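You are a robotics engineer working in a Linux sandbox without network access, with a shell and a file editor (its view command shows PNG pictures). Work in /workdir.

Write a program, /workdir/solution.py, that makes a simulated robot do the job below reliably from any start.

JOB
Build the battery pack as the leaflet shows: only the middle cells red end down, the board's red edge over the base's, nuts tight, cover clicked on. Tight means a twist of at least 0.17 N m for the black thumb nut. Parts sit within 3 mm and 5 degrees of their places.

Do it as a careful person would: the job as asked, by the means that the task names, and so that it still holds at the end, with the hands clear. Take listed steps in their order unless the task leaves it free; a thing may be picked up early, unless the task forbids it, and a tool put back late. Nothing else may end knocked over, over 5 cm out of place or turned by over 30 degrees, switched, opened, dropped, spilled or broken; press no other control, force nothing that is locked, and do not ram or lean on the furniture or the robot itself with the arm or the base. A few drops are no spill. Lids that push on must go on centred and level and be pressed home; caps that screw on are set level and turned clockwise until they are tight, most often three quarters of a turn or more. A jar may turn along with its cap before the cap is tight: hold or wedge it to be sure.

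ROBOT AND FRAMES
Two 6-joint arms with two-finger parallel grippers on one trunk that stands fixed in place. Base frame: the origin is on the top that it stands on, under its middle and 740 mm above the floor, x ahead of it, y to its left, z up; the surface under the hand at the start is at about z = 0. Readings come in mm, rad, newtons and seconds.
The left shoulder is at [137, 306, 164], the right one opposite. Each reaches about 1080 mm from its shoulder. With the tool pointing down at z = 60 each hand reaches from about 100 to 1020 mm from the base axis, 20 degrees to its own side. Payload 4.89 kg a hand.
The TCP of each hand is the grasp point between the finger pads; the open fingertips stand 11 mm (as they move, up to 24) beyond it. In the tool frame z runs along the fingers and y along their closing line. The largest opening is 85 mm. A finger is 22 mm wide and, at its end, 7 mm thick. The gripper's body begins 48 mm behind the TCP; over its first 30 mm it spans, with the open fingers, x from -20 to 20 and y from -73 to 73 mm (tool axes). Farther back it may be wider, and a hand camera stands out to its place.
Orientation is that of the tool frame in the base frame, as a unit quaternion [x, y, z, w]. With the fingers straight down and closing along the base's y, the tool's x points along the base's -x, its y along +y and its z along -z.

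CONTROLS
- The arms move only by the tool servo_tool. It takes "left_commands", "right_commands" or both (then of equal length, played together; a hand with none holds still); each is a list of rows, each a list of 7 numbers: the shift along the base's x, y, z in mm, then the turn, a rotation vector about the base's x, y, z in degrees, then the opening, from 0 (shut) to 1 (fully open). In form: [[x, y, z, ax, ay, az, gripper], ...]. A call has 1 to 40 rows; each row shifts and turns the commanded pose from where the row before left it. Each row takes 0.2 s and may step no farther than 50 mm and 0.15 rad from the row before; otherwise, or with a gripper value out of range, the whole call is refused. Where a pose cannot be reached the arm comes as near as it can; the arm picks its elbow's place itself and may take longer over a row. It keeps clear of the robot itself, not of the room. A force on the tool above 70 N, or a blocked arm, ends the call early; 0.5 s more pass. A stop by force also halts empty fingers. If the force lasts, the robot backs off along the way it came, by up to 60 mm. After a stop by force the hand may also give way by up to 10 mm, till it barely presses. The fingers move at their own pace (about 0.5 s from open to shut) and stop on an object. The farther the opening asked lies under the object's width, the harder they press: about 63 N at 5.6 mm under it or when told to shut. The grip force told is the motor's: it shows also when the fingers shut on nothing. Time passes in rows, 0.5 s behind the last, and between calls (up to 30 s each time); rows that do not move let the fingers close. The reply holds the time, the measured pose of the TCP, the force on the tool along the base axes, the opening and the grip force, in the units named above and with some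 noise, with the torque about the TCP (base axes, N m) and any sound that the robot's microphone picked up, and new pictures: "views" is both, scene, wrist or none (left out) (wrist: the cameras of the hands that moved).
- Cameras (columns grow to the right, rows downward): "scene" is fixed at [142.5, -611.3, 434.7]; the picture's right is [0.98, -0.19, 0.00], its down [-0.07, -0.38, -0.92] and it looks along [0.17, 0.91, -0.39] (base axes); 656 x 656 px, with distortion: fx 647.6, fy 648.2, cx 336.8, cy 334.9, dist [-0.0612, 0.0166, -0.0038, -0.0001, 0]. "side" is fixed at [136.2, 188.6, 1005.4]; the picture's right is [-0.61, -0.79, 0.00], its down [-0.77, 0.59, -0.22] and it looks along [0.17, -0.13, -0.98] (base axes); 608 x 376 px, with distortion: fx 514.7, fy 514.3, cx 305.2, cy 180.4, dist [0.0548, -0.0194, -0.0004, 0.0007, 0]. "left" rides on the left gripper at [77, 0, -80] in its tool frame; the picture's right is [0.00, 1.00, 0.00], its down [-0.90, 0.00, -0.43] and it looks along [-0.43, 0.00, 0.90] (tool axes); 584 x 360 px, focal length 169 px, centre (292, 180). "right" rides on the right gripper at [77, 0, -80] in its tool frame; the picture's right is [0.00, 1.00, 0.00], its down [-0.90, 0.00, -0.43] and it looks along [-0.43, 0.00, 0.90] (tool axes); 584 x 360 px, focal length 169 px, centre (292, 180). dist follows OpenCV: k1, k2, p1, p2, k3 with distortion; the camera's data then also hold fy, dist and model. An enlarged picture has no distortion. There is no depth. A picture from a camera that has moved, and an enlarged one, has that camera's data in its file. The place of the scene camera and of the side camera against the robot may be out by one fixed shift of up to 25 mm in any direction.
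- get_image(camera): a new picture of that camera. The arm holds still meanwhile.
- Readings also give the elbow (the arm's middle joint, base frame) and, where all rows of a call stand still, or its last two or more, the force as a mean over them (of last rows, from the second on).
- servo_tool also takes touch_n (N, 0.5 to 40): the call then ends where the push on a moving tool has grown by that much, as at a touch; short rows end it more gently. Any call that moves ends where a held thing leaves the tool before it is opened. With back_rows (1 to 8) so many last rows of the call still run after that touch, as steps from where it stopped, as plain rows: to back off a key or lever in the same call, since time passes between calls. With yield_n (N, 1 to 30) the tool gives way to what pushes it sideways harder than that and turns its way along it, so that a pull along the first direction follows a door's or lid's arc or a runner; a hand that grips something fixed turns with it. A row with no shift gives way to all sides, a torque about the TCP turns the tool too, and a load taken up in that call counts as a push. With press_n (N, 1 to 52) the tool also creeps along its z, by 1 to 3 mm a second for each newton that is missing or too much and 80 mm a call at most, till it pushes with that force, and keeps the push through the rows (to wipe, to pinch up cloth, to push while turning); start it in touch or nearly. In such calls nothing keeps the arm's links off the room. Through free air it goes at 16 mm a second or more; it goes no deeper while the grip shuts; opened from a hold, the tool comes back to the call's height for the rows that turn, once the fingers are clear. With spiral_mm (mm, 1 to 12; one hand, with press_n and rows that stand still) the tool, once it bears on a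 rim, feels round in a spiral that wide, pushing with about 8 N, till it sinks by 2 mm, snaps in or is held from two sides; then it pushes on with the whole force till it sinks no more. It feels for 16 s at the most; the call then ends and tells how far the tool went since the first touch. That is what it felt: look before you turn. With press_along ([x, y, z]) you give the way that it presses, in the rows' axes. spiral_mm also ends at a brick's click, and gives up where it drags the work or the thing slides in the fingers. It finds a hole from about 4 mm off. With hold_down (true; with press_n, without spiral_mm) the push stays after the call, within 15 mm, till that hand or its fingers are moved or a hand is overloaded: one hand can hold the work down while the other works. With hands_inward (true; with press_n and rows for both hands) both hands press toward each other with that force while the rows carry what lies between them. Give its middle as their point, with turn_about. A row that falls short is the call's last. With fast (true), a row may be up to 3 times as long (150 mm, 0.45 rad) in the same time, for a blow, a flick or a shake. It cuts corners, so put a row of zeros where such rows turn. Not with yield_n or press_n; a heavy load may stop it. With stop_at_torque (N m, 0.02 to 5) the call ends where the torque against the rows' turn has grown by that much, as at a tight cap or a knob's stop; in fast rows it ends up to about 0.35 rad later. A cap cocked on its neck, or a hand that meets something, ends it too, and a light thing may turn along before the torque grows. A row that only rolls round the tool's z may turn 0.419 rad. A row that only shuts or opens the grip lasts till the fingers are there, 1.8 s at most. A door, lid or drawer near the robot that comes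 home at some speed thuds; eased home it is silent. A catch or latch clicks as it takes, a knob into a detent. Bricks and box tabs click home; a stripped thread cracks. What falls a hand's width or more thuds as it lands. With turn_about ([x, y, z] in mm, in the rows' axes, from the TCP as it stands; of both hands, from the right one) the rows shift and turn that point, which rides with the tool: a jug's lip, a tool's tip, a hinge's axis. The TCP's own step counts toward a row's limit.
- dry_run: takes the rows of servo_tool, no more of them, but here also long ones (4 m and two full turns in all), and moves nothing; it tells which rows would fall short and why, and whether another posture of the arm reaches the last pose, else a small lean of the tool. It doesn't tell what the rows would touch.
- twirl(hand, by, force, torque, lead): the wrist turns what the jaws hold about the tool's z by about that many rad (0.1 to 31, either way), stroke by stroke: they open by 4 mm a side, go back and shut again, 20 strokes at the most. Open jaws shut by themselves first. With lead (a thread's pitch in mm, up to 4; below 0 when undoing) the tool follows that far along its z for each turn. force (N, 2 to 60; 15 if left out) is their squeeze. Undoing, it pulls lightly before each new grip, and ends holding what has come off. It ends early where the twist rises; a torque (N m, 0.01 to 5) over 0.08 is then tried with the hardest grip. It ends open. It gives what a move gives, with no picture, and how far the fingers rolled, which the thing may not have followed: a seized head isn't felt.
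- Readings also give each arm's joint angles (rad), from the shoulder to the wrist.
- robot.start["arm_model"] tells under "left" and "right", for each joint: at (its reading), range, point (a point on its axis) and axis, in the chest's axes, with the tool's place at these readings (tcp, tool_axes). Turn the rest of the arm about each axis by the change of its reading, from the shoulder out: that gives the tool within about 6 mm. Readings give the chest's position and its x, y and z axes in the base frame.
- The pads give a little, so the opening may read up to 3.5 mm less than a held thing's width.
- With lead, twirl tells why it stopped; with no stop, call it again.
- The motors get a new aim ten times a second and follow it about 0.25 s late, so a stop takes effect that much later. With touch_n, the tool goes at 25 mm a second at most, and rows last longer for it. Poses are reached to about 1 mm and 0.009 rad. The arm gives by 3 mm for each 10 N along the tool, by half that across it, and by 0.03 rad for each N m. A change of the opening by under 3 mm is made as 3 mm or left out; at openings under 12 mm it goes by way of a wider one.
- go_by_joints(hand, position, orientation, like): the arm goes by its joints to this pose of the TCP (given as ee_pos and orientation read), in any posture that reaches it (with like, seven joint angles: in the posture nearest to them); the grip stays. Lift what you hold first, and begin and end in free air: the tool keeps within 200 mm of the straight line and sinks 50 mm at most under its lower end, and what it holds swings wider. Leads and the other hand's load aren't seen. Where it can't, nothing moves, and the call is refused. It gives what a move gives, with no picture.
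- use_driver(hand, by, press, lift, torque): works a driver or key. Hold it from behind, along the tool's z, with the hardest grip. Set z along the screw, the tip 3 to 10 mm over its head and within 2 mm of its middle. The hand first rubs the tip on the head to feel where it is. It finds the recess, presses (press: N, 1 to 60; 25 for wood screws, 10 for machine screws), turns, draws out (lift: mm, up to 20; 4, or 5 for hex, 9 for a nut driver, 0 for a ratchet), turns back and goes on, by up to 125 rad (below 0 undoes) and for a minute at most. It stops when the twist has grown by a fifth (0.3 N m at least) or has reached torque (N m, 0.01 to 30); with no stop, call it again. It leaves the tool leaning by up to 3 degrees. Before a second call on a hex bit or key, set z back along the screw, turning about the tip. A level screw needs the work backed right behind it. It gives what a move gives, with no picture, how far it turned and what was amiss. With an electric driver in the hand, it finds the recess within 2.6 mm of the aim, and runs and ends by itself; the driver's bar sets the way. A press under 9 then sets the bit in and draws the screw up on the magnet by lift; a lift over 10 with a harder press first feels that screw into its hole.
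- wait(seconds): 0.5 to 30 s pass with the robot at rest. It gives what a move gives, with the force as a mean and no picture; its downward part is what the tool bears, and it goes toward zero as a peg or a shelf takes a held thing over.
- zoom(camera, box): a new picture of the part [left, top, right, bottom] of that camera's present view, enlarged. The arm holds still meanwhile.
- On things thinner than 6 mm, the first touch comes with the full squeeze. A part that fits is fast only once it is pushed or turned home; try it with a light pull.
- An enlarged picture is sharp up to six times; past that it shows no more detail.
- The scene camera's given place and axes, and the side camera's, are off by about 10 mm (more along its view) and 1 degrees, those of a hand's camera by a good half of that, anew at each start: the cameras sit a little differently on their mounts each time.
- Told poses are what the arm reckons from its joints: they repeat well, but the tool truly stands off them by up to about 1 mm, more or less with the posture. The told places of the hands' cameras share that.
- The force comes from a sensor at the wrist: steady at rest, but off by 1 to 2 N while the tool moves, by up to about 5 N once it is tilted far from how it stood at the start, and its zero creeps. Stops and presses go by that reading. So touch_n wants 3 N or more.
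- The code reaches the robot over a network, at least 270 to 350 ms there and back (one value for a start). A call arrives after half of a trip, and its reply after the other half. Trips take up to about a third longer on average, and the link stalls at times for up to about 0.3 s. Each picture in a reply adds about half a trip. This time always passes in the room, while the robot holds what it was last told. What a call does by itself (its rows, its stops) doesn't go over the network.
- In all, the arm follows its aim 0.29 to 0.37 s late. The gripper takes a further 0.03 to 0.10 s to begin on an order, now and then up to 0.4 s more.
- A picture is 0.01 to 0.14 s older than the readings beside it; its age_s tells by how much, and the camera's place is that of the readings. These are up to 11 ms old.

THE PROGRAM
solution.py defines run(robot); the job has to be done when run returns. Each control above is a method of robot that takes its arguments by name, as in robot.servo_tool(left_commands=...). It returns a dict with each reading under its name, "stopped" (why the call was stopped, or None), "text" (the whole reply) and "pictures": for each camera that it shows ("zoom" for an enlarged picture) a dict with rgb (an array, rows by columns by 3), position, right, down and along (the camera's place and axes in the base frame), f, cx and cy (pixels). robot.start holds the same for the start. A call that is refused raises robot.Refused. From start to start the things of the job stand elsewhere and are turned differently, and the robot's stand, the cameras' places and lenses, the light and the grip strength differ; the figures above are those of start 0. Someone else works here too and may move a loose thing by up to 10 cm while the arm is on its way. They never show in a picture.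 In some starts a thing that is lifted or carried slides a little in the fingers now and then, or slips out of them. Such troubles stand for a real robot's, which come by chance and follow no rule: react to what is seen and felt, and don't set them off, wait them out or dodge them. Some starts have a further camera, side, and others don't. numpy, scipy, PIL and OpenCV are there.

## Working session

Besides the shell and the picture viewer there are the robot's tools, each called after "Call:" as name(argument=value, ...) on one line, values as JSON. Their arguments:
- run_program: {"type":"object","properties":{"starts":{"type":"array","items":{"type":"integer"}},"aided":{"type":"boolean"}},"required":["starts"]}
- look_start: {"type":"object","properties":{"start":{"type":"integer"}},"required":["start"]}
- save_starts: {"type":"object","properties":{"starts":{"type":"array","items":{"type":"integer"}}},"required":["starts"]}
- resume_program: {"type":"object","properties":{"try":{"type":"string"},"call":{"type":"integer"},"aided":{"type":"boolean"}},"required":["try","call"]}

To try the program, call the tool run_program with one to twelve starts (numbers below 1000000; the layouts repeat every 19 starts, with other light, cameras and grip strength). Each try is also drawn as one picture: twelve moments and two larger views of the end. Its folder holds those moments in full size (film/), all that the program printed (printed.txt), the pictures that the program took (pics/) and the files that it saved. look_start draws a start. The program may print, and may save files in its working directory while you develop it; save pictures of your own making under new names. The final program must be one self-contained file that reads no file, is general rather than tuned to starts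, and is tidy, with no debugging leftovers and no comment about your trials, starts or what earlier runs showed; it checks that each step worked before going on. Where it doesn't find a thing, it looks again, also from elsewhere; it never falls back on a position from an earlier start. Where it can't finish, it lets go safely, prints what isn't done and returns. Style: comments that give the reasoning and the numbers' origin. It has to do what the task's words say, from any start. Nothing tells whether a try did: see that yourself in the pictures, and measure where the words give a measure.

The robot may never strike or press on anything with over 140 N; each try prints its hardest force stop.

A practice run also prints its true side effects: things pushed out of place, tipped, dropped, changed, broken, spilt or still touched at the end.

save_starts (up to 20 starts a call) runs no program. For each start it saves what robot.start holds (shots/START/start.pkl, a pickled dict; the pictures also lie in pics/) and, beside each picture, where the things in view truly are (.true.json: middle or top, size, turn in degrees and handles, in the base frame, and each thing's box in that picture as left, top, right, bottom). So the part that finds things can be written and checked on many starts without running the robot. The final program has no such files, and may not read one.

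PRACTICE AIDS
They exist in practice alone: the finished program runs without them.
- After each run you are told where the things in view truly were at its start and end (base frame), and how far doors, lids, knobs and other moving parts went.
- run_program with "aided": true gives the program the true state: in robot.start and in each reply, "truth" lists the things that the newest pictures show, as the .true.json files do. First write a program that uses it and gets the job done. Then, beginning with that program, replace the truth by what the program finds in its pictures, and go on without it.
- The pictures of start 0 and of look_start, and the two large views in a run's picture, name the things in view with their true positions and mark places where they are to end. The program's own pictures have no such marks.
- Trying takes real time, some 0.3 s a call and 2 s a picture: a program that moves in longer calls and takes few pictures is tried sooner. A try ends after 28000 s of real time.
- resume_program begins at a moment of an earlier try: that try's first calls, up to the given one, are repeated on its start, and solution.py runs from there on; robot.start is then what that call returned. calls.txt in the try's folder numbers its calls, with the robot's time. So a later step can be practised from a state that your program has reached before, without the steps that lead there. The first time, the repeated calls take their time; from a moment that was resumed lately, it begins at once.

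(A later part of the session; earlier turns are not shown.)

```bash
cd /workdir; cat src/i_work.py src/j_job.py src/k_run.py
```

```text
# ---------------------------------------------------------------------------------------
# Moving about, looking and picking up
# ---------------------------------------------------------------------------------------

# Where each hand stops to look over the bench, at a height that clears the leaflets.
SURVEY = {"left": [(450, 460), (450, 330), (450, 190), (320, 210), (320, 380)],
          "right": [(450, 50), (450, -100), (450, -250), (450, -380), (310, -290), (310, -130), (310, 40),
                    (170, 240), (170, 90), (170, -50), (170, -200)]}
SURVEY_HEIGHT = 270
SURVEY_BOX = [110, 0, 475, 225]      # the part of the picture that the open fingers leave free
HOVER = 55
PICK_MARGINS, RELEASE_MARGINS = (20, 12, 7), (10, 6, 3.5)


class Worker:
    """Works with one arm at a time; the other waits upright over its foot."""

    def __init__(self, robot):
        self.robot, self.bench = robot, Bench()
        self.arms = [Arm(robot, "right"), Arm(robot, "left")]
        self.arm, self.parked = None, []
        self.held, self.in_hand, self.held_width = None, None, 0

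    # -- Moving

    def hub(self, arm, yaw=0.0):
        return pointing_down(HUB * [1, arm.sign, 1] + 420 * Z, yaw)

    def glide(self, arm, *corners):
        """Goes straight from corner to corner, where nothing stands; tells whether it could."""
        poses, q = [arm.pose], arm.q
        for corner in corners:
            line = arm.line(poses[-1], q, corner)
            if line is None:
                return False
            poses, q = poses + [T for T, _ in line], line[-1][1]
        if not arm.clear_of_robot(poses[1:]):
            return False
        arm.follow(poses[1:])
        return True

    def park(self, arm):
        up = raised(arm.pose, max(0, 330 - arm.pose[2, 3]))
        upright = swing(arm.pose[:3, 2], -Z) @ arm.pose
        for yaw in (yaw_of(upright) + pi, 0):
            hub = self.hub(arm, yaw)
            rest = arm.forward(np.r_[np.radians([50, 0, 25, 25, 90]), np.clip(arm.q[5], -2.5, 2.5)])[0]
            if self.glide(arm, up, hub, rest):
                self.parked.append(arm)
                return
        raise Trouble(f"the {arm.side} arm can't make way")

    def use(self, arm):
        for other in self.arms:
            if other is not arm and other not in self.parked:
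                self.park(other)
        if arm in self.parked:
            if not self.glide(arm, self.hub(arm)):
                raise Trouble(f"the {arm.side} arm can't get to work")
            self.parked.remove(arm)
        self.arm = arm

    def load(self):
        return None if self.held is None else apply(self.in_hand, self.held.kind.skin[::3])

    def travel(self, goal):
        """Takes the hand to a pose by a free way; tells whether there was one."""
        arm = self.arm
        way = self.bench.route(arm, arm.pose, arm.q, goal, self.load(), [self.held], self.held and arm.width)
        if way is None or not arm.clear_of_robot([T for T, _ in way]):
            return False
        arm.follow([T for T, _ in way])
        self.check_hold()
        return True

    # -- Looking

    def survey(self):
        """Pictures of the whole bench, from two sides."""
        pictures = []
        for arm in self.arms[::-1]:
            self.use(arm)
            self.glide(arm, raised(arm.pose, max(0, SURVEY_HEIGHT - arm.pose[2, 3])))
            arm.grip(FULL_OPENING)
            stops = SURVEY[arm.side]
            for yaw, some in ((0, stops), (radians(-150) * arm.sign, stops[::-1])):
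                for x, y in some:
                    if self.glide(arm, pointing_down([x, y, SURVEY_HEIGHT], yaw)):
                        pictures.append(zoom(arm, SURVEY_BOX))
        return pictures

    def around(self, part):
        """The solids that may hide some of a part."""
        near = [other for other in self.bench.parts if other is not part and norm(other.middle - part.middle) < 200]
        return [solid for other in near for solid in other.solids] + hiding(part.kind, part.pose) + ROBOT_BODY

    def sight(self, part):
        """Takes a close look at a part that lies on the bench, and corrects its pose.
        Tells whether it is still about where it was."""
        kind, others = part.kind, self.around(part)
        picture = zoom_on(self.arm, part.skin, 12)
        reach = np.clip(kind.radius / 15, 1.5, 3)
        best = (0, None)
        guesses = [part.pose]
        if kind in (MODULE, FUSE):      # from afar their pins hardly show
            guesses += guesses_by_paint([picture], kind, apply(part.pose, kind.blot))
        for guess in guesses:
            prior = Prior(guess, [5, 5, 0.5], [0.5, 0.5, 5]) if kind is not BOARD else Prior(guess, [5, 5, 1], [2, 2, 5])
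            T, share = shaken_fit([picture], kind.shape, prior, (reach, 0.6 * reach, 0.7, 0.4),
                                  [reach, reach, 0, 0, 0, 0.03], 5, others)
            best = max(best, (share, T), key=lambda pair: pair[0])
        share, T = best
        paint = paint_support([picture], kind, T[None])[0] if share else 0
        note("sight", kind.name, share, paint, part.pose, T, picture, kind)
        if share < 0.5 or paint < 0.25:
            return False
        part.pose = T
        return True

    def sight_in_hand(self):
        """Finds how the held part sits between the pads, which let it slide only in their plane."""
        part, tool = self.held, self.arm.pose
        part.pose = tool @ self.in_hand
        picture = zoom_on(self.arm, part.skin, 12)
        prior = Prior(part.pose, [1, 0.3, 1], [0.3, 1.5, 0.3], tool)
        twists = np.r_[tool[:3, 0] + tool[:3, 2], 0.03 * tool[:3, 1]]
        T, share = shaken_fit([picture], part.kind.shape, prior, (2, 1, 0.6, 0.4), abs(twists), 5)
        note("in hand", part.kind.name, share, 0, part.pose, T, picture, part.kind, tool)
        if share > 0.5:
            self.in_hand, part.pose = inv(tool) @ T, T

    def check_hold(self):
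        if self.held is not None:
            if self.arm.width < self.held_width - 4:
                raise Trouble(f"the {self.held.kind.name} has slipped out")
            self.held.pose = self.arm.pose @ self.in_hand

    # -- Picking up

    def reaches(self, arm, stance):
        """The joint angles with which an arm takes a stance, or None."""
        hub = self.hub(arm)
        q = arm.inverse(hub, arm.q_model)
        for T in (raised(stance.above(0), 200), stance.tool):
            line = q is not None and arm.line(hub, q, T)
            if not line:
                return None
            hub, q = line[-1]
        return q

    def pick_up(self, part, stance):
        """Takes a part that the hand hovers over, and lifts it."""
        arm, width = self.arm, stance.grasp.width
        height = part.skin[:, 2].max() + 4 - apply(stance.tool, hand_skin(stance.opening, 7))[:, 2].min()
        moves = [-height * Z]
        if stance.aside.any():
            height, moves = 10, [-10 * Z, -stance.aside * [1, 1, 0], -stance.aside[2] * Z]
        arm.settle(stance.above(height))
        for move in moves:
            if not arm.feel(move, 6, 3):
                raise Trouble(f"the fingers met something at the {part.kind.name}")
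        arm.grip(width - 9)
        arm.send(arm.still(2))
        if not width - 4.5 < arm.width < width + 2:
            raise Trouble(f"the fingers shut to {arm.width:.1f} mm on the {part.kind.name}")
        # The pads centre and square the part; the rest is as it was seen.
        planned, seen = inv(stance.grasp.T), inv(arm.pose) @ part.pose
        centred = shift(y=-apply(seen, stance.grasp.T[:3, 3])[1]) @ seen
        self.in_hand = placed(planned, centred[:3, 3])
        self.held, self.held_width = part, arm.width
        note("gripped", part.kind.name, arm.width, 0, planned, seen)
        arm.follow([shift(*stance.aside + 4 * Z) @ arm.pose], 4)
        arm.follow([stance.above(HOVER)], 15)
        self.check_hold()

    def let_go(self, opening):
        """Opens the fingers and draws them up."""
        arm = self.arm
        self.held.pose, self.held = arm.pose @ self.in_hand, None
        arm.grip(opening)
        arm.follow([raised(arm.pose, HOVER)], 10)


# ---------------------------------------------------------------------------------------
# The job
# ---------------------------------------------------------------------------------------

class Step:
    """A part of the leaflet: its pose in the pack, how far over it the part first engages,
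    and the force that takes it home."""

    def __init__(self, kind, place, entry, push):
        self.kind, self.place, self.entry, self.push = kind, place, entry, push


STEPS = [Step(HOLDER, shift(z=13), STUD_TOP - 13, 15),
         *(Step(CELL, shift(x, y, 13) if x else shift(x, y, 78) @ turn(Y * pi), 18, 30) for x, y in CELL_PLACES),
         *(Step(SPACER, shift(x, 0, 31), STUD_TOP - 31, 15) for x in STUDS),
         Step(HOLDER, shift(z=60), STUD_TOP - 60, 25),
         Step(BOARD, shift(z=78), STUD_TOP - 78, 10),
         *(Step(NUT, shift(x, 0, 79.6), STUD_TOP - 79.6, 5) for x in STUDS),
         Step(FUSE, shift(16, 0, 91), PIN_LENGTH, 40),
         Step(MODULE, shift(-16, 0, 91), PIN_LENGTH, 40),
         Step(COVER, shift(z=6), 100, 40)]


def pack_kind(steps):
    """What the pack looks like after some steps."""
    shape = Shape().add(BASE.shape, np.eye(4))
    for step in steps:
        shape.add(step.kind.shape, step.place)
    spots, normals = shape.spots.transpose(1, 0, 2)
    shows = np.ones(len(spots), bool)
    for solid in shape.solids:
        shows &= ~solid.hides(spots + normals, spots + 1000 * (normals + 1.5 * Z))
    shape.spots, shape.colours = shape.spots[shows], shape.colours[shows]
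    broad = [step.kind for step in steps if step.kind in (HOLDER, BOARD, COVER)]
    return Kind("pack", shape, [BASE, *broad][-1].paints, [UPRIGHT], 1)


class Builder(Worker):

    def __init__(self, robot):
        super().__init__(robot)
        self.pack, self.done = None, []

    def take_stock(self):
        for arm in self.arms:
            note("calibrated", arm.side, calibrate(arm))
        pictures = self.survey()
        for kind, count in NEEDED.items():
            self.bench.parts += find(pictures, kind, count, self.bench.parts)
        self.bench.set_relief(relief(pictures, self.bench.parts))
        self.pack = next(part for part in self.bench.parts if part.kind is BASE)

    def moves(self, part, targets, firm):
        """Ways to take a part to one of some poses: (merit, part, stance at it, stance there)."""
        ways = []
        for number, grasp in enumerate(GRASPS[part.kind]):
            if firm and not grasp.firm:
                continue
            picks = self.bench.stances(part, part.pose, grasp, PICK_MARGINS)
            picks = [pick for pick in picks if pick.tool[2, 0] > -0.5]      # the camera has to look down on it
            for rank, target in enumerate(targets if picks else []):
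                for put in self.bench.stances(part, target, grasp, RELEASE_MARGINS):
                    for pick in picks:
                        turning = apart(self.arm.pose, pick.tool)[1] + apart(pick.tool, put.tool)[1]
                        merit = min(pick.play, 6) + min(put.play, 3) - 0.3 * turning - 0.5 * (number // 2) - 0.1 * rank
                        ways.append((merit, part, pick, put))
        return ways

    def choose(self, ways, clear):
        """Brings a hand over the part of the best way that an arm can go, and tells which that is."""
        ways.sort(key=lambda way: -way[0])
        for arm in sorted(self.arms, key=lambda arm: arm is not self.arm):
            reached, tries = {}, 0
            for _, part, pick, put in ways:
                for stance in (pick, put):
                    if stance not in reached:
                        q = self.reaches(arm, stance)
                        reached[stance] = q is not None and self.bench.arm_room(arm, q, [part]) > 3
                    if not reached[stance]:
                        break
                else:
                    self.use(arm)
                    arm.opening = pick.opening
                    there = self.bench.route(arm, arm.pose, arm.q, pick.above(HOVER))
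                    down = there and arm.line(*there[-1], pick.tool)
                    reached[pick] = bool(down) and arm.clear_of_robot([T for T, _ in there + down])
                    load = apply(inv(pick.grasp.T), part.kind.skin[::3])
                    on = reached[pick] and self.bench.route(arm, *there[-1], put.above(clear), load, [part], pick.grasp.width)
                    seat = on and arm.line(*on[-1], put.tool)
                    if seat and arm.clear_of_robot([T for T, _ in there + on + seat]):
                        arm.follow([T for T, _ in there])
                        note("chosen", part.kind.name, arm.side, pick.grasp.lean, pick.opening, round(pick.play, 1), pick.aside, put.opening, round(put.play, 1))
                        return part, pick, put
                    note("rejected", arm.side, bool(there), bool(down), reached[pick], bool(on), bool(seat))
                    reached[put] = not reached[pick]
                    tries += 1
                    if tries > 20:
                        break
        return None

    def take(self, part, pick):
        """Looks at the part from close by, and picks it up unless it lies otherwise than thought."""
        before = part.pose
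        if not self.sight(part):
            raise Trouble(f"the {part.kind.name} is not where it was")
        if apart(before, part.pose)[1] > 0.3:
            return False
        part.pose = pick.pose = part.pose @ inv(before) @ pick.pose
        self.pick_up(part, pick)
        return True

    def relay(self, parts, step):
        """Sets a part down in the open, standing as nearly as it can the way that it goes in."""
        kind, up = step.kind, step.place[:3, 2]
        for rest in sorted(kind.rests, key=lambda rest: -round(rest[:3, 2] @ up, 1)):
            for part in parts:
                yaws = kind.yaws(rest, 8)
                targets = [shift(*spot) @ turn(Z * yaw) @ rest for spot in self.bench.free_spots(part) for yaw in yaws]
                targets = [T for T in targets if self.bench.room(apply(T, kind.skin), [part]) > 8 and self.leads_on(T, step)]
                choice = self.choose(self.moves(part, targets, False), HOVER)
                if choice:
                    part, pick, put = choice
                    if self.take(part, pick):
                        self.set_down(put)
                    return
        raise Trouble(f"no way to take a {kind.name}")

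    def leads_on(self, pose, step):
        """A flat part is next taken from behind, which the hand can only do from the robot's side."""
        return abs(pose[2, 2]) > 0.5 or step.kind.shape.is_round or pose[0, 2] < 0.1

    def set_down(self, put):
        if not self.travel(put.above(HOVER)):
            raise Trouble("no way to a free spot")
        self.sight_in_hand()
        self.arm.settle(raised(put.pose @ inv(self.in_hand), 6))
        self.arm.feel(-12 * Z, 3, 0.7)
        part = self.held
        self.let_go(put.opening)
        self.sight(part)

    def fetch(self, step):
        for _ in range(5):
            loose = [part for part in self.bench.parts if part.kind is step.kind]
            seat = self.pack.pose @ step.place
            choice = self.choose([way for part in loose for way in self.moves(part, [seat], True)], step.entry + 20)
            if choice is None:
                self.relay(loose, step)
            elif self.take(*choice[:2]):
                return choice[2]
        raise Trouble(f"no way to take a {step.kind.name} to the pack")

    def view_pack(self, step, put):
        """Carries the part over its seat, and on the way looks at the pack."""
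        wide = step.kind in (HOLDER, BOARD, COVER)
        place = inv(self.pack.pose) @ put.pose
        clear = max(step.entry, self.pack.skin[:, 2].max() - apply(put.pose, step.kind.skin)[:, 2].min()) + 15
        over = put.above(clear)
        views = [over @ shift(x=-125 if step.kind is COVER else -95), over @ shift(y=120), over @ shift(y=-120)]
        for view in views if wide else [over]:
            if self.travel(view) and self.sight(self.pack):
                break
        else:
            raise Trouble("the pack is not where it was")
        put.pose = self.pack.pose @ place
        if not self.travel(put.above(clear)):
            raise Trouble("no way to the pack")
        self.sight_in_hand()

    def insert(self, step, put):
        arm = self.arm
        home = put.pose @ inv(self.in_hand)

        def short():
            return arm.pose[2, 3] - home[2, 3]
        arm.settle(raised(home, step.entry + 3))
        note("settled", step.kind.name, 0, 0, raised(home, step.entry + 3), arm.pose)
        if step.kind is NUT:
            arm.feel((2 - short()) * Z, 4, 0.7)
            note("nut on", short(), arm.force)
            return
        entered = arm.feel(-7 * Z, 5, 1)
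        note("entry", entered, short(), arm.force)
        if not entered:
            note("spiral", arm.press(10, 3, spiral_mm=4), short(), arm.force)
        if short() > 6:
            got = arm.feel((3 - short()) * Z, 8, 3)
            note("down", got, short(), arm.force)
        got = arm.feel((-5 - short()) * Z, 6, 1)
        note("touch", got, short(), arm.force, arm.text)
        if short() > 1:
            note("pressed", arm.press(step.push), short(), arm.force)

    def screw(self, step, put):
        arm = self.arm
        arm.grip(33)
        T = put.pose @ shift(z=92.4 - 79.6 - 8.5) @ put.grasp.T
        arm.follow([placed(arm.pose, [*arm.pose[:2, 3], T[2, 3]])], 2)
        for _ in range(5):
            arm.read(self.robot.twirl(hand=arm.side, by=31, force=20, torque=0.05, lead=0.01))
            note("twirl", arm.text)
            if "twist" in arm.text:
                break
        self.held.pose, self.held = put.pose, None
        arm.follow([raised(arm.pose, HOVER)], 10)

    def add(self, step):
        put = self.fetch(step)
        part = self.held
        self.view_pack(step, put)
        self.insert(step, put)
        if step.kind is NUT:
            self.screw(step, put)
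        else:
            self.let_go(put.opening)
        self.bench.parts.remove(part)
        self.done.append(step)
        self.pack.kind = pack_kind(self.done)
        self.sight(self.pack)


def run(robot):
    builder = Builder(robot)
    builder.take_stock()
    for step in STEPS:
        builder.add(step)
```

```bash
cd /workdir; cat src/d_shape.py src/d_zhand.py src/e_fit.py
```

```text
# ---------------------------------------------------------------------------------------
# Shapes: solids, the edges that they show, and spots of known colour
# ---------------------------------------------------------------------------------------

def spread(low, high, step):
    count = max(1, ceil((high - low) / step))
    return low + (np.arange(count) + 0.5) * (high - low) / count


class Solid:
    """A box, or a cylinder about its z, given by its middle's pose and half its size."""

    def __init__(self, T, half, is_round=False, slack=0.15):
        self.T, self.half, self.is_round = T, np.array(half, float), is_round
        self.slack = slack      # edges and marks that lie this deep in it still show

    def moved(self, T):
        return Solid(T @ self.T, self.half, self.is_round, self.slack)

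    def distance(self, points):
        """Distance of points from the surface, below zero inside."""
        local = (points - self.T[:3, 3]) @ self.T[:3, :3]
        if self.is_round:
            over = np.c_[norm(local[:, :2], axis=1), abs(local[:, 2])] - self.half[1:]
        else:
            over = abs(local) - self.half
        return norm(np.maximum(over, 0), axis=1) + np.minimum(over.max(axis=1), 0)

    def hides(self, points, eye):
        """Which points lie behind the solid, or in it, as seen from the eye."""
        half = np.maximum(self.half - self.slack, 0.05)
        start = (points - self.T[:3, 3]) @ self.T[:3, :3]
        ray = (eye - points) @ self.T[:3, :3]
        ray[abs(ray) < 1e-9] = 1e-9
        a, b = (-half - start) / ray, (half - start) / ray
        enter, leave = np.minimum(a, b), np.maximum(a, b)
        if self.is_round:
            square = (ray[:, :2] ** 2).sum(axis=1)
            nearest = -(start[:, :2] * ray[:, :2]).sum(axis=1) / square
            miss = start[:, :2] + nearest[:, None] * ray[:, :2]
            chord = (half[0] ** 2 - (miss ** 2).sum(axis=1)) / square
            chord = np.sign(chord) * np.sqrt(abs(chord))
            enter[:, :2], leave[:, :2] = (nearest - chord)[:, None], (nearest + chord)[:, None]
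        return np.maximum(enter.max(axis=1), 0) < np.minimum(leave.min(axis=1), 1)

    def skin(self, step):
        """Points on the surface, its edges included, about a step apart."""
        lines = [np.linspace(-h, h, ceil(2 * h / step) + 1) for h in self.half]
        grid = np.array(np.meshgrid(*lines)).reshape(3, -1).T
        grid = grid[(abs(abs(grid) - self.half) < 1e-6).any(axis=1)]
        if self.is_round:
            grid[:, :2] = unit(grid[:, :2]) * abs(grid[:, :2]).max(axis=1, keepdims=True)
        return apply(self.T, grid)


def block(x, y, z, slack=0.15):
    """A box from its three ranges."""
    ranges = np.sort([x, y, z], axis=1)
    return Solid(shift(*ranges.mean(axis=1)), np.ptp(ranges, axis=1) / 2, False, slack)


def rod(radius, z, x=0.0, y=0.0):
    return Solid(shift(x, y, np.mean(z)), [radius, radius, abs(z[1] - z[0]) / 2], True)


class Shape:
    """What a part looks like. `step` is the distance between the samples of its edges."""

    def __init__(self, step=3.0, is_round=False):
        self.step, self.is_round, self.solids = step, is_round, []
        # An edge sample: point, tangent and the normals of the two faces that meet there.
        self.edges, self.roundings = np.zeros((0, 4, 3)), np.zeros(0)
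        # A sample of a cylinder's side: point on the axis and the axis.
        self.sides, self.radii = np.zeros((0, 2, 3)), np.zeros(0)
        # A spot: point and normal.
        self.spots, self.colours = np.zeros((0, 2, 3)), np.zeros(0, "U8")

    def add_edges(self, points, tangents, first, second, rounding=0.0):
        rows = np.stack(np.broadcast_arrays(points, tangents, first, second), axis=1)
        self.edges = np.r_[self.edges, rows]
        self.roundings = np.r_[self.roundings, np.full(len(rows), rounding)]

    def add_spots(self, points, normals, colour):
        if colour:
            rows = np.stack(np.broadcast_arrays(points, normals), axis=1)
            self.spots = np.r_[self.spots, rows]
            self.colours = np.r_[self.colours, [colour] * len(rows)]

    def uncolour(self, solid, margin=0.7):
        """Drops the spots that something new covers."""
        keep = solid.distance(self.spots[:, 0]) > margin
        self.spots, self.colours = self.spots[keep], self.colours[keep]

    def add_face_spots(self, middle, half, normal, colour):
        inner = np.maximum(half - 0.5, 0)
        lines = [spread(-h, h, 2 * self.step) for h in inner]
        self.add_spots(middle + np.array(np.meshgrid(*lines)).reshape(3, -1).T, normal, colour)

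    def line(self, a, b, facing):
        a, b = np.array([a, b], float)
        self.add_edges(a + spread(0, 1, self.step / norm(b - a))[:, None] * (b - a), unit(b - a), facing, facing)

    def box(self, x, y, z, colour, rounding=0.0, slack=0.15):
        solid = block(x, y, z, slack + 0.35 * rounding)
        middle, half, axes = solid.T[:3, 3], solid.half, np.eye(3)
        self.uncolour(solid)
        self.solids.append(solid)
        for i, j, k in ((0, 1, 2), (1, 2, 0), (2, 0, 1)):
            along = spread(rounding - half[i], half[i] - rounding, self.step)[:, None] * axes[i]
            for first, second in itertools.product((axes[j], -axes[j]), (axes[k], -axes[k])):
                corner = middle + (first + second) * (half - rounding)
                self.add_edges(corner + along, axes[i], first, second, rounding)
            for normal in (axes[i], -axes[i]):
                self.add_face_spots(middle + normal * half, (half - rounding) * (1 - axes[i]), normal, colour)
        return self

    def circle(self, radius, step):
        angles = spread(0, 2 * pi, min(step / radius, 0.6))
        return np.c_[np.cos(angles), np.sin(angles), 0 * angles]

    def cylinder(self, radius, z, colour, x=0.0, y=0.0, rims=(-1, 1)):
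        solid = rod(radius, z, x, y)
        self.uncolour(solid)
        self.solids.append(solid)
        outward = self.circle(radius, self.step)
        for end in rims:
            middle = np.array([x, y, z[end > 0]])
            self.add_edges(middle + radius * outward, np.cross(Z, outward), outward, end * Z)
            self.add_spots(middle + 0.75 * radius * outward[::2], end * Z, colour)
        axis = np.array([[[x, y, height], Z] for height in spread(*z, self.step)])
        self.sides = np.r_[self.sides, axis]
        self.radii = np.r_[self.radii, np.full(len(axis), radius)]
        for height in spread(*z, 3 * self.step):
            self.add_spots([x, y, height] + radius * outward[::2], outward[::2], colour)
        return self

    def disc(self, radius, x, y, z, colour, up=1):
        """A round mark or hole on a face that looks up or down."""
        self.uncolour(rod(radius, (z - 1, z + 1), x, y))
        outward = self.circle(radius, self.step)
        self.add_edges([x, y, z] + radius * outward, np.cross(Z, outward), up * Z, up * Z)
        self.add_spots([x, y, z] + 0.5 * radius * outward[::3], up * Z, colour)
        return self

    def patch(self, x, y, z, normal, colour):
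        """A rectangular mark on a face; its range along the normal has no length."""
        solid = block(x, y, z)
        middle, half = solid.T[:3, 3], solid.half
        self.uncolour(solid)
        flat = [axis for axis in np.eye(3) if axis @ normal == 0]
        for along, across in (flat, flat[::-1]):
            steps = spread(-half @ along, half @ along, self.step)[:, None] * along
            for side in (-1, 1):
                self.add_edges(middle + side * across * half + steps, along, normal, normal)
        self.add_face_spots(middle, half, normal, colour)
        return self

    def add(self, other, T):
        """Takes in another shape at the pose T."""
        def moved(rows):
            rows = rows @ T[:3, :3].T
            rows[:, 0] += T[:3, 3]
            return rows
        self.solids += [solid.moved(T) for solid in other.solids]
        self.edges = np.r_[self.edges, moved(other.edges)]
        self.sides = np.r_[self.sides, moved(other.sides)]
        self.spots = np.r_[self.spots, moved(other.spots)]
        self.roundings = np.r_[self.roundings, other.roundings]
        self.radii = np.r_[self.radii, other.radii]
        self.colours = np.r_[self.colours, other.colours]
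        return self

    def outline(self, eye):
        """Points and tangents of the edges that face an eye given in the shape's frame."""
        points, tangents, first, second = self.edges.transpose(1, 0, 2)
        view = unit(eye - points)
        a, b = (first * view).sum(axis=1), (second * view).sum(axis=1)
        crease = np.minimum(a, b) > 0
        # A rounded edge shows only as a silhouette, where the view grazes the rounding.
        shows = (np.maximum(a, b) > 0.15) & ~(crease & (self.roundings > 0) & (np.minimum(a, b) > 0.1))
        grazed = unit(first * abs(b)[:, None] + second * abs(a)[:, None])
        points = points + self.roundings[:, None] * grazed
        centres, axes = self.sides.transpose(1, 0, 2)
        toward = eye - centres - axes * ((eye - centres) * axes).sum(axis=1, keepdims=True)
        near = self.radii / np.maximum(norm(toward, axis=1), 1e-6)
        outside = near < 0.6
        ahead = unit(toward) * (self.radii * near)[:, None]
        aside = np.cross(axes, unit(toward)) * (self.radii * np.sqrt(abs(1 - near ** 2)))[:, None]
        return (np.r_[points[shows], (centres + ahead + aside)[outside], (centres + ahead - aside)[outside]],
                np.r_[tangents[shows], axes[outside], axes[outside]])


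# ---------------------------------------------------------------------------------------
# The gripper, in the tool frame
# ---------------------------------------------------------------------------------------

def fingertip(opening):
    """How far the fingertips stand beyond the TCP. They swing on links of 57 mm, which
    gives the stated 11 mm when open and about 24 mm when nearly shut."""
    return (57.15 ** 2 - (opening / 2 - 5) ** 2) ** 0.5 - 32.5


def link(a, b, half_width, half_thickness):
    """A box between two (y, z) points of the tool frame."""
    a, b = np.r_[0, a], np.r_[0, b]
    along = unit(b - a)
    return Solid(frame(X, np.cross(along, X), along, (a + b) / 2),
                 [half_width, half_thickness, norm(b - a) / 2 + half_thickness])


def finger_solids(opening):
    """The pads, their backing and the links, in the tool frame."""
    tip, inner, solids = fingertip(opening), opening / 2, []
    for s in (-1, 1):
        solids += [block((-11, 11), (s * inner, s * (inner + 7)), (tip - 38, tip)),
                   block((-8, 8), (s * (inner + 7), s * (inner + 13.5)), (tip - 38, tip - 6.5)),
                   link((s * (inner + 8), tip - 45), (s * (inner + 26), tip - 51), 14, 7),
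                   link((s * (inner + 26), tip - 51), (s * (56 + opening / 8), tip - 88 - opening / 7), 14, 8),
                   link((s * (inner + 8), tip - 45), (s * 13, -78), 19, 6.5)]
    return solids


def open_pads():
    """The edges of the fully open pads that the hand's own camera sees, in the tool frame:
    22 mm wide, 37.4 long and 6.7 thick, of which 1.6 are rubber, with corners rounded by 5."""
    shape, facing = Shape(1), unit(X - Z)
    for s in (-1, 1):
        for x, y in ((10.9, 44.07), (10.9, 49.2), (-10.9, 42.5)):
            shape.line((x, s * y, -25.4), (x, s * y, 6), facing)
        shape.line((-6, s * 42.5, 11), (6, s * 42.5, 11), facing)
        shape.line((-10, s * 42.5, -26.4), (10, s * 42.5, -26.4), facing)
        shape.line((10.9, s * 44, -26.4), (10.9, s * 48.5, -26.4), facing)
    return shape


PALM = block((-20, 20), (-40, 40), (-105, -48))
HAND_BODY = [PALM, rod(39, (-200, -98)), block((-57, -28), (-19, 19), (-117, -70)),
             block((66, 103), (-14, 14), (-112, -74)), block((35, 75), (-6, 6), (-124, -92))]


# ---------------------------------------------------------------------------------------
# Fitting a shape to the edges in pictures
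# ---------------------------------------------------------------------------------------

def in_sight(picture, points, solids):
    """Which points (base frame) lie in the picture and behind none of the solids."""
    pixels = picture.project(points)
    seen = ((pixels > 2) & (pixels < np.array(picture.rgb.shape[1::-1]) - 3)).all(axis=1)
    eye = picture.camera[:3, 3]
    for solid in [*solids, *picture.fingers]:
        if seen.any():
            seen[seen] = ~solid.hides(points[seen], eye)
    return seen


def sample(image, pixels, border=cv2.BORDER_CONSTANT):
    pixels = np.asarray(pixels, np.float32)
    return cv2.remap(image, pixels[..., 0], pixels[..., 1], cv2.INTER_LINEAR, borderMode=border)


def edges_in_sight(picture, shape, T, others=()):
    """The shape's edge samples that the picture shows: in its own frame, and their directions."""
    eye = picture.camera[:3, 3]
    local, tangents = shape.outline(apply(inv(T), eye))
    points = apply(T, local)
    along = picture.project(apply(T, local + 0.1 * tangents)) - picture.project(points)
    seen = in_sight(picture, points, [*(s.moved(T) for s in shape.solids), *others])
    seen &= norm(along, axis=1) > 0.025 * picture.f / norm(points - eye, axis=1)      # not seen end on
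    return local[seen], unit(along[seen])


def edge_support(picture, shape, T, offsets, others=()):
    """How well the picture's edges follow the shape's, for each of many shifts of T."""
    local, along = edges_in_sight(picture, shape, T, others)
    if len(local) < 8:
        return np.zeros(len(offsets))
    few = slice(None, None, ceil(len(local) / 80))
    ux, uy = along[few].T
    found = sample(picture.lines, picture.project(apply(T, local[few]) + offsets[:, None]))
    return (found * np.c_[uy ** 2 - ux ** 2, -2 * ux * uy]).sum(axis=2).mean(axis=1)


def lattice(*axes):
    return np.array(np.meshgrid(*axes, indexing="ij"), float).reshape(len(axes), -1).T


class EdgeMatch:
    """For each edge sample in sight, the nearest good edge that the picture has there."""

    def __init__(self, picture, shape, T, reach_mm, others=()):
        self.picture = picture
        self.local, along = edges_in_sight(picture, shape, T, others)
        pixels = picture.project(apply(T, self.local))
        self.px_per_mm = picture.f / norm(T[:3, 3] - picture.camera[:3, 3])
        self.across = along[:, ::-1] * [1, -1]
        self.found, self.offsets = np.zeros(len(pixels), bool), np.zeros(len(pixels))
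        if len(pixels):
            self.search(pixels, along, max(2.5, reach_mm * self.px_per_mm))
        self.targets = (pixels * self.across).sum(axis=1) + self.offsets

    def search(self, pixels, along, reach):
        steps = np.arange(-ceil(reach) - 2, ceil(reach) + 2.1, 0.5)
        lines = pixels[:, None] + steps[:, None] * self.across[:, None]
        profile = sum(sample(self.picture.smooth, lines + side * along[:, None], cv2.BORDER_REPLICATE)
                      for side in (-1.5, 0, 1.5)) / 3
        slope = norm(profile[:, 2:] - profile[:, :-2], axis=2)
        before, here, after, steps = slope[:, :-2], slope[:, 1:-1], slope[:, 2:], steps[2:-2]
        peaks = (here >= before) & (here > after) & (here > self.picture.faintest_edge)
        merit = peaks * np.sqrt(here) * np.exp(-(steps / reach) ** 2)
        best = (np.arange(len(pixels)), merit.argmax(axis=1))
        bend = np.minimum(before[best] - 2 * here[best] + after[best], -1e-6)
        self.found = peaks[best]
        self.offsets = np.where(self.found, steps[best[1]] + 0.25 * (before[best] - after[best]) / bend, 0)

    def misses(self, T):
        """Misses in pixels at the pose T, the points, and each miss's gradient by its point."""
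        points, camera = apply(T, self.local), self.picture.camera
        miss = (self.picture.project(points) * self.across).sum(axis=1) - self.targets
        seen = apply(inv(camera), points)
        depth = seen[:, 2:]
        gradient = np.c_[self.across, -(self.across * seen[:, :2] / depth).sum(axis=1)] * self.picture.f / depth
        return miss, points, gradient @ camera[:3, :3].T

    def weights(self, miss, reach_mm):
        scale = max(0.5, 0.3 * reach_mm * self.px_per_mm)
        return self.found / (1 + (miss / scale) ** 2) / scale


def by_twist(points, gradient, origin):
    return np.c_[gradient, np.cross(points - origin, gradient)]


def nudged(T, twist):
    """T shifted and turned about its own origin, along the base's axes."""
    return placed(turn(twist[3:]) @ T, T[:3, 3] + twist[:3])


class Prior:
    """What is known of a pose beforehand: how far it may shift and turn along given axes."""

    def __init__(self, T, shifts, degrees, axes=np.eye(4)):
        self.T = T
        self.matrix = np.kron(np.eye(2), axes[:3, :3].T) / np.r_[shifts, np.radians(degrees)][:, None]

    def miss(self, T):
        return self.matrix @ np.r_[T[:3, 3] - self.T[:3, 3], rotvec_of(T @ inv(self.T))]


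def fit(pictures, shape, prior, reaches=(3, 1.5, 0.8, 0.5), others=(), T=None):
    """The pose at which the shape's edges lie on the pictures', and the share that do."""
    T = prior.T if T is None else T
    for reach in reaches:
        matches = [EdgeMatch(picture, shape, T, reach, others) for picture in pictures]
        for _ in range(3):
            rows, misses, hits = [prior.matrix], [prior.miss(T)], []
            for match in matches:
                miss, points, gradient = match.misses(T)
                weights = match.weights(miss, reach)
                rows.append(by_twist(points, gradient, T[:3, 3]) * weights[:, None])
                misses.append(miss * weights)
                hits.extend(match.found & (abs(miss) < max(0.9, 0.25 * match.px_per_mm)))
            if shape.is_round:      # its spin about its axis can't be seen, and must not drift
                rows.append([[0, 0, 0, *(1e4 * T[:3, 2])]])
                misses.append([0])
            rows = np.vstack(rows)
            T = nudged(T, -np.linalg.solve(rows.T @ rows, rows.T @ np.concatenate(misses)))
    return T, np.sum(hits) / max(len(hits), 12)


def shaken_fit(pictures, shape, prior, reaches, shake, count, others=(), T=None):
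    """Where edges run close together a fit can settle on a wrong one, so this one starts
    anew from shaken poses till nearly all edges are met."""
    T, share = fit(pictures, shape, prior, reaches, others, T)
    for twist in np.random.default_rng(0).normal(size=(count, 6)) * shake:
        if share > 0.96:
            break
        other, other_share = fit(pictures, shape, prior, reaches, others, nudged(T, twist))
        if other_share > share:
            T, share = other, other_share
    return T, share


def zoom_on(arm, points, margin=6):
    """An enlarged picture in which the points (base frame) fill the frame."""
    camera = arm.pose @ arm.told_mount @ arm.camera_error
    local = apply(inv(camera), points)
    pixels = arm.focal * local[:, :2] / np.maximum(local[:, 2:], 1) + PICTURE_SIZE / 2
    low, high = (np.clip(p, 0, PICTURE_SIZE) for p in (pixels.min(axis=0) - margin, pixels.max(axis=0) + margin))
    # Past six times the picture shows no more detail.
    size = np.ceil(PICTURE_SIZE * np.clip(((high - low) / PICTURE_SIZE).max(), 1 / 6, 1))
    corner = np.clip(np.round((low + high - size) / 2), 0, PICTURE_SIZE - size)
    return zoom(arm, [*corner, *(corner + size)])


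def zoom(arm, box):
    reply = arm.robot.zoom(camera=arm.side, box=[int(v) for v in box])
    return Picture(arm, reply["pictures"]["zoom"])


def calibrate(arm):
    """Finds how the camera truly sits on the hand, from where it sees the open pads.

    Its told place is off by some 6 mm and 0.6 degrees along each axis, far more than the
    parts' play. Returns the share of the pads' edges that were met."""
    pads, steps = open_pads(), np.arange(-24, 24.1, 1.5)
    arm.camera_error = np.eye(4)
    wide = zoom(arm, [0, 0, *PICTURE_SIZE])
    wide.fingers = []
    offsets = lattice(steps, steps, steps)
    support = np.concatenate([edge_support(wide, pads, wide.tool, some) for some in np.array_split(offsets, 4)])
    T = shift(*offsets[support.argmax()]) @ wide.tool
    prior = Prior(wide.tool, [6] * 3, [0.6] * 3)
    T, _ = fit([wide], pads, Prior(wide.tool, [6] * 3, [0.05] * 3), (1.5, 1), T=T)
    points = pads.edges[:, 0]
    close = [zoom_on(arm, apply(T, points[s * points[:, 1] > 0])) for s in (-1, 1)]
    for picture in close:
        picture.fingers, picture.told = [], wide.told      # the camera rides with the pads
    T, share = shaken_fit(close, pads, prior, (0.8, 0.5, 0.3, 0.3), [0.6] * 3 + [0.015] * 3, 60, T=T)
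    arm.camera_error = inv(wide.told) @ wide.tool @ inv(T) @ wide.told
    return share
```

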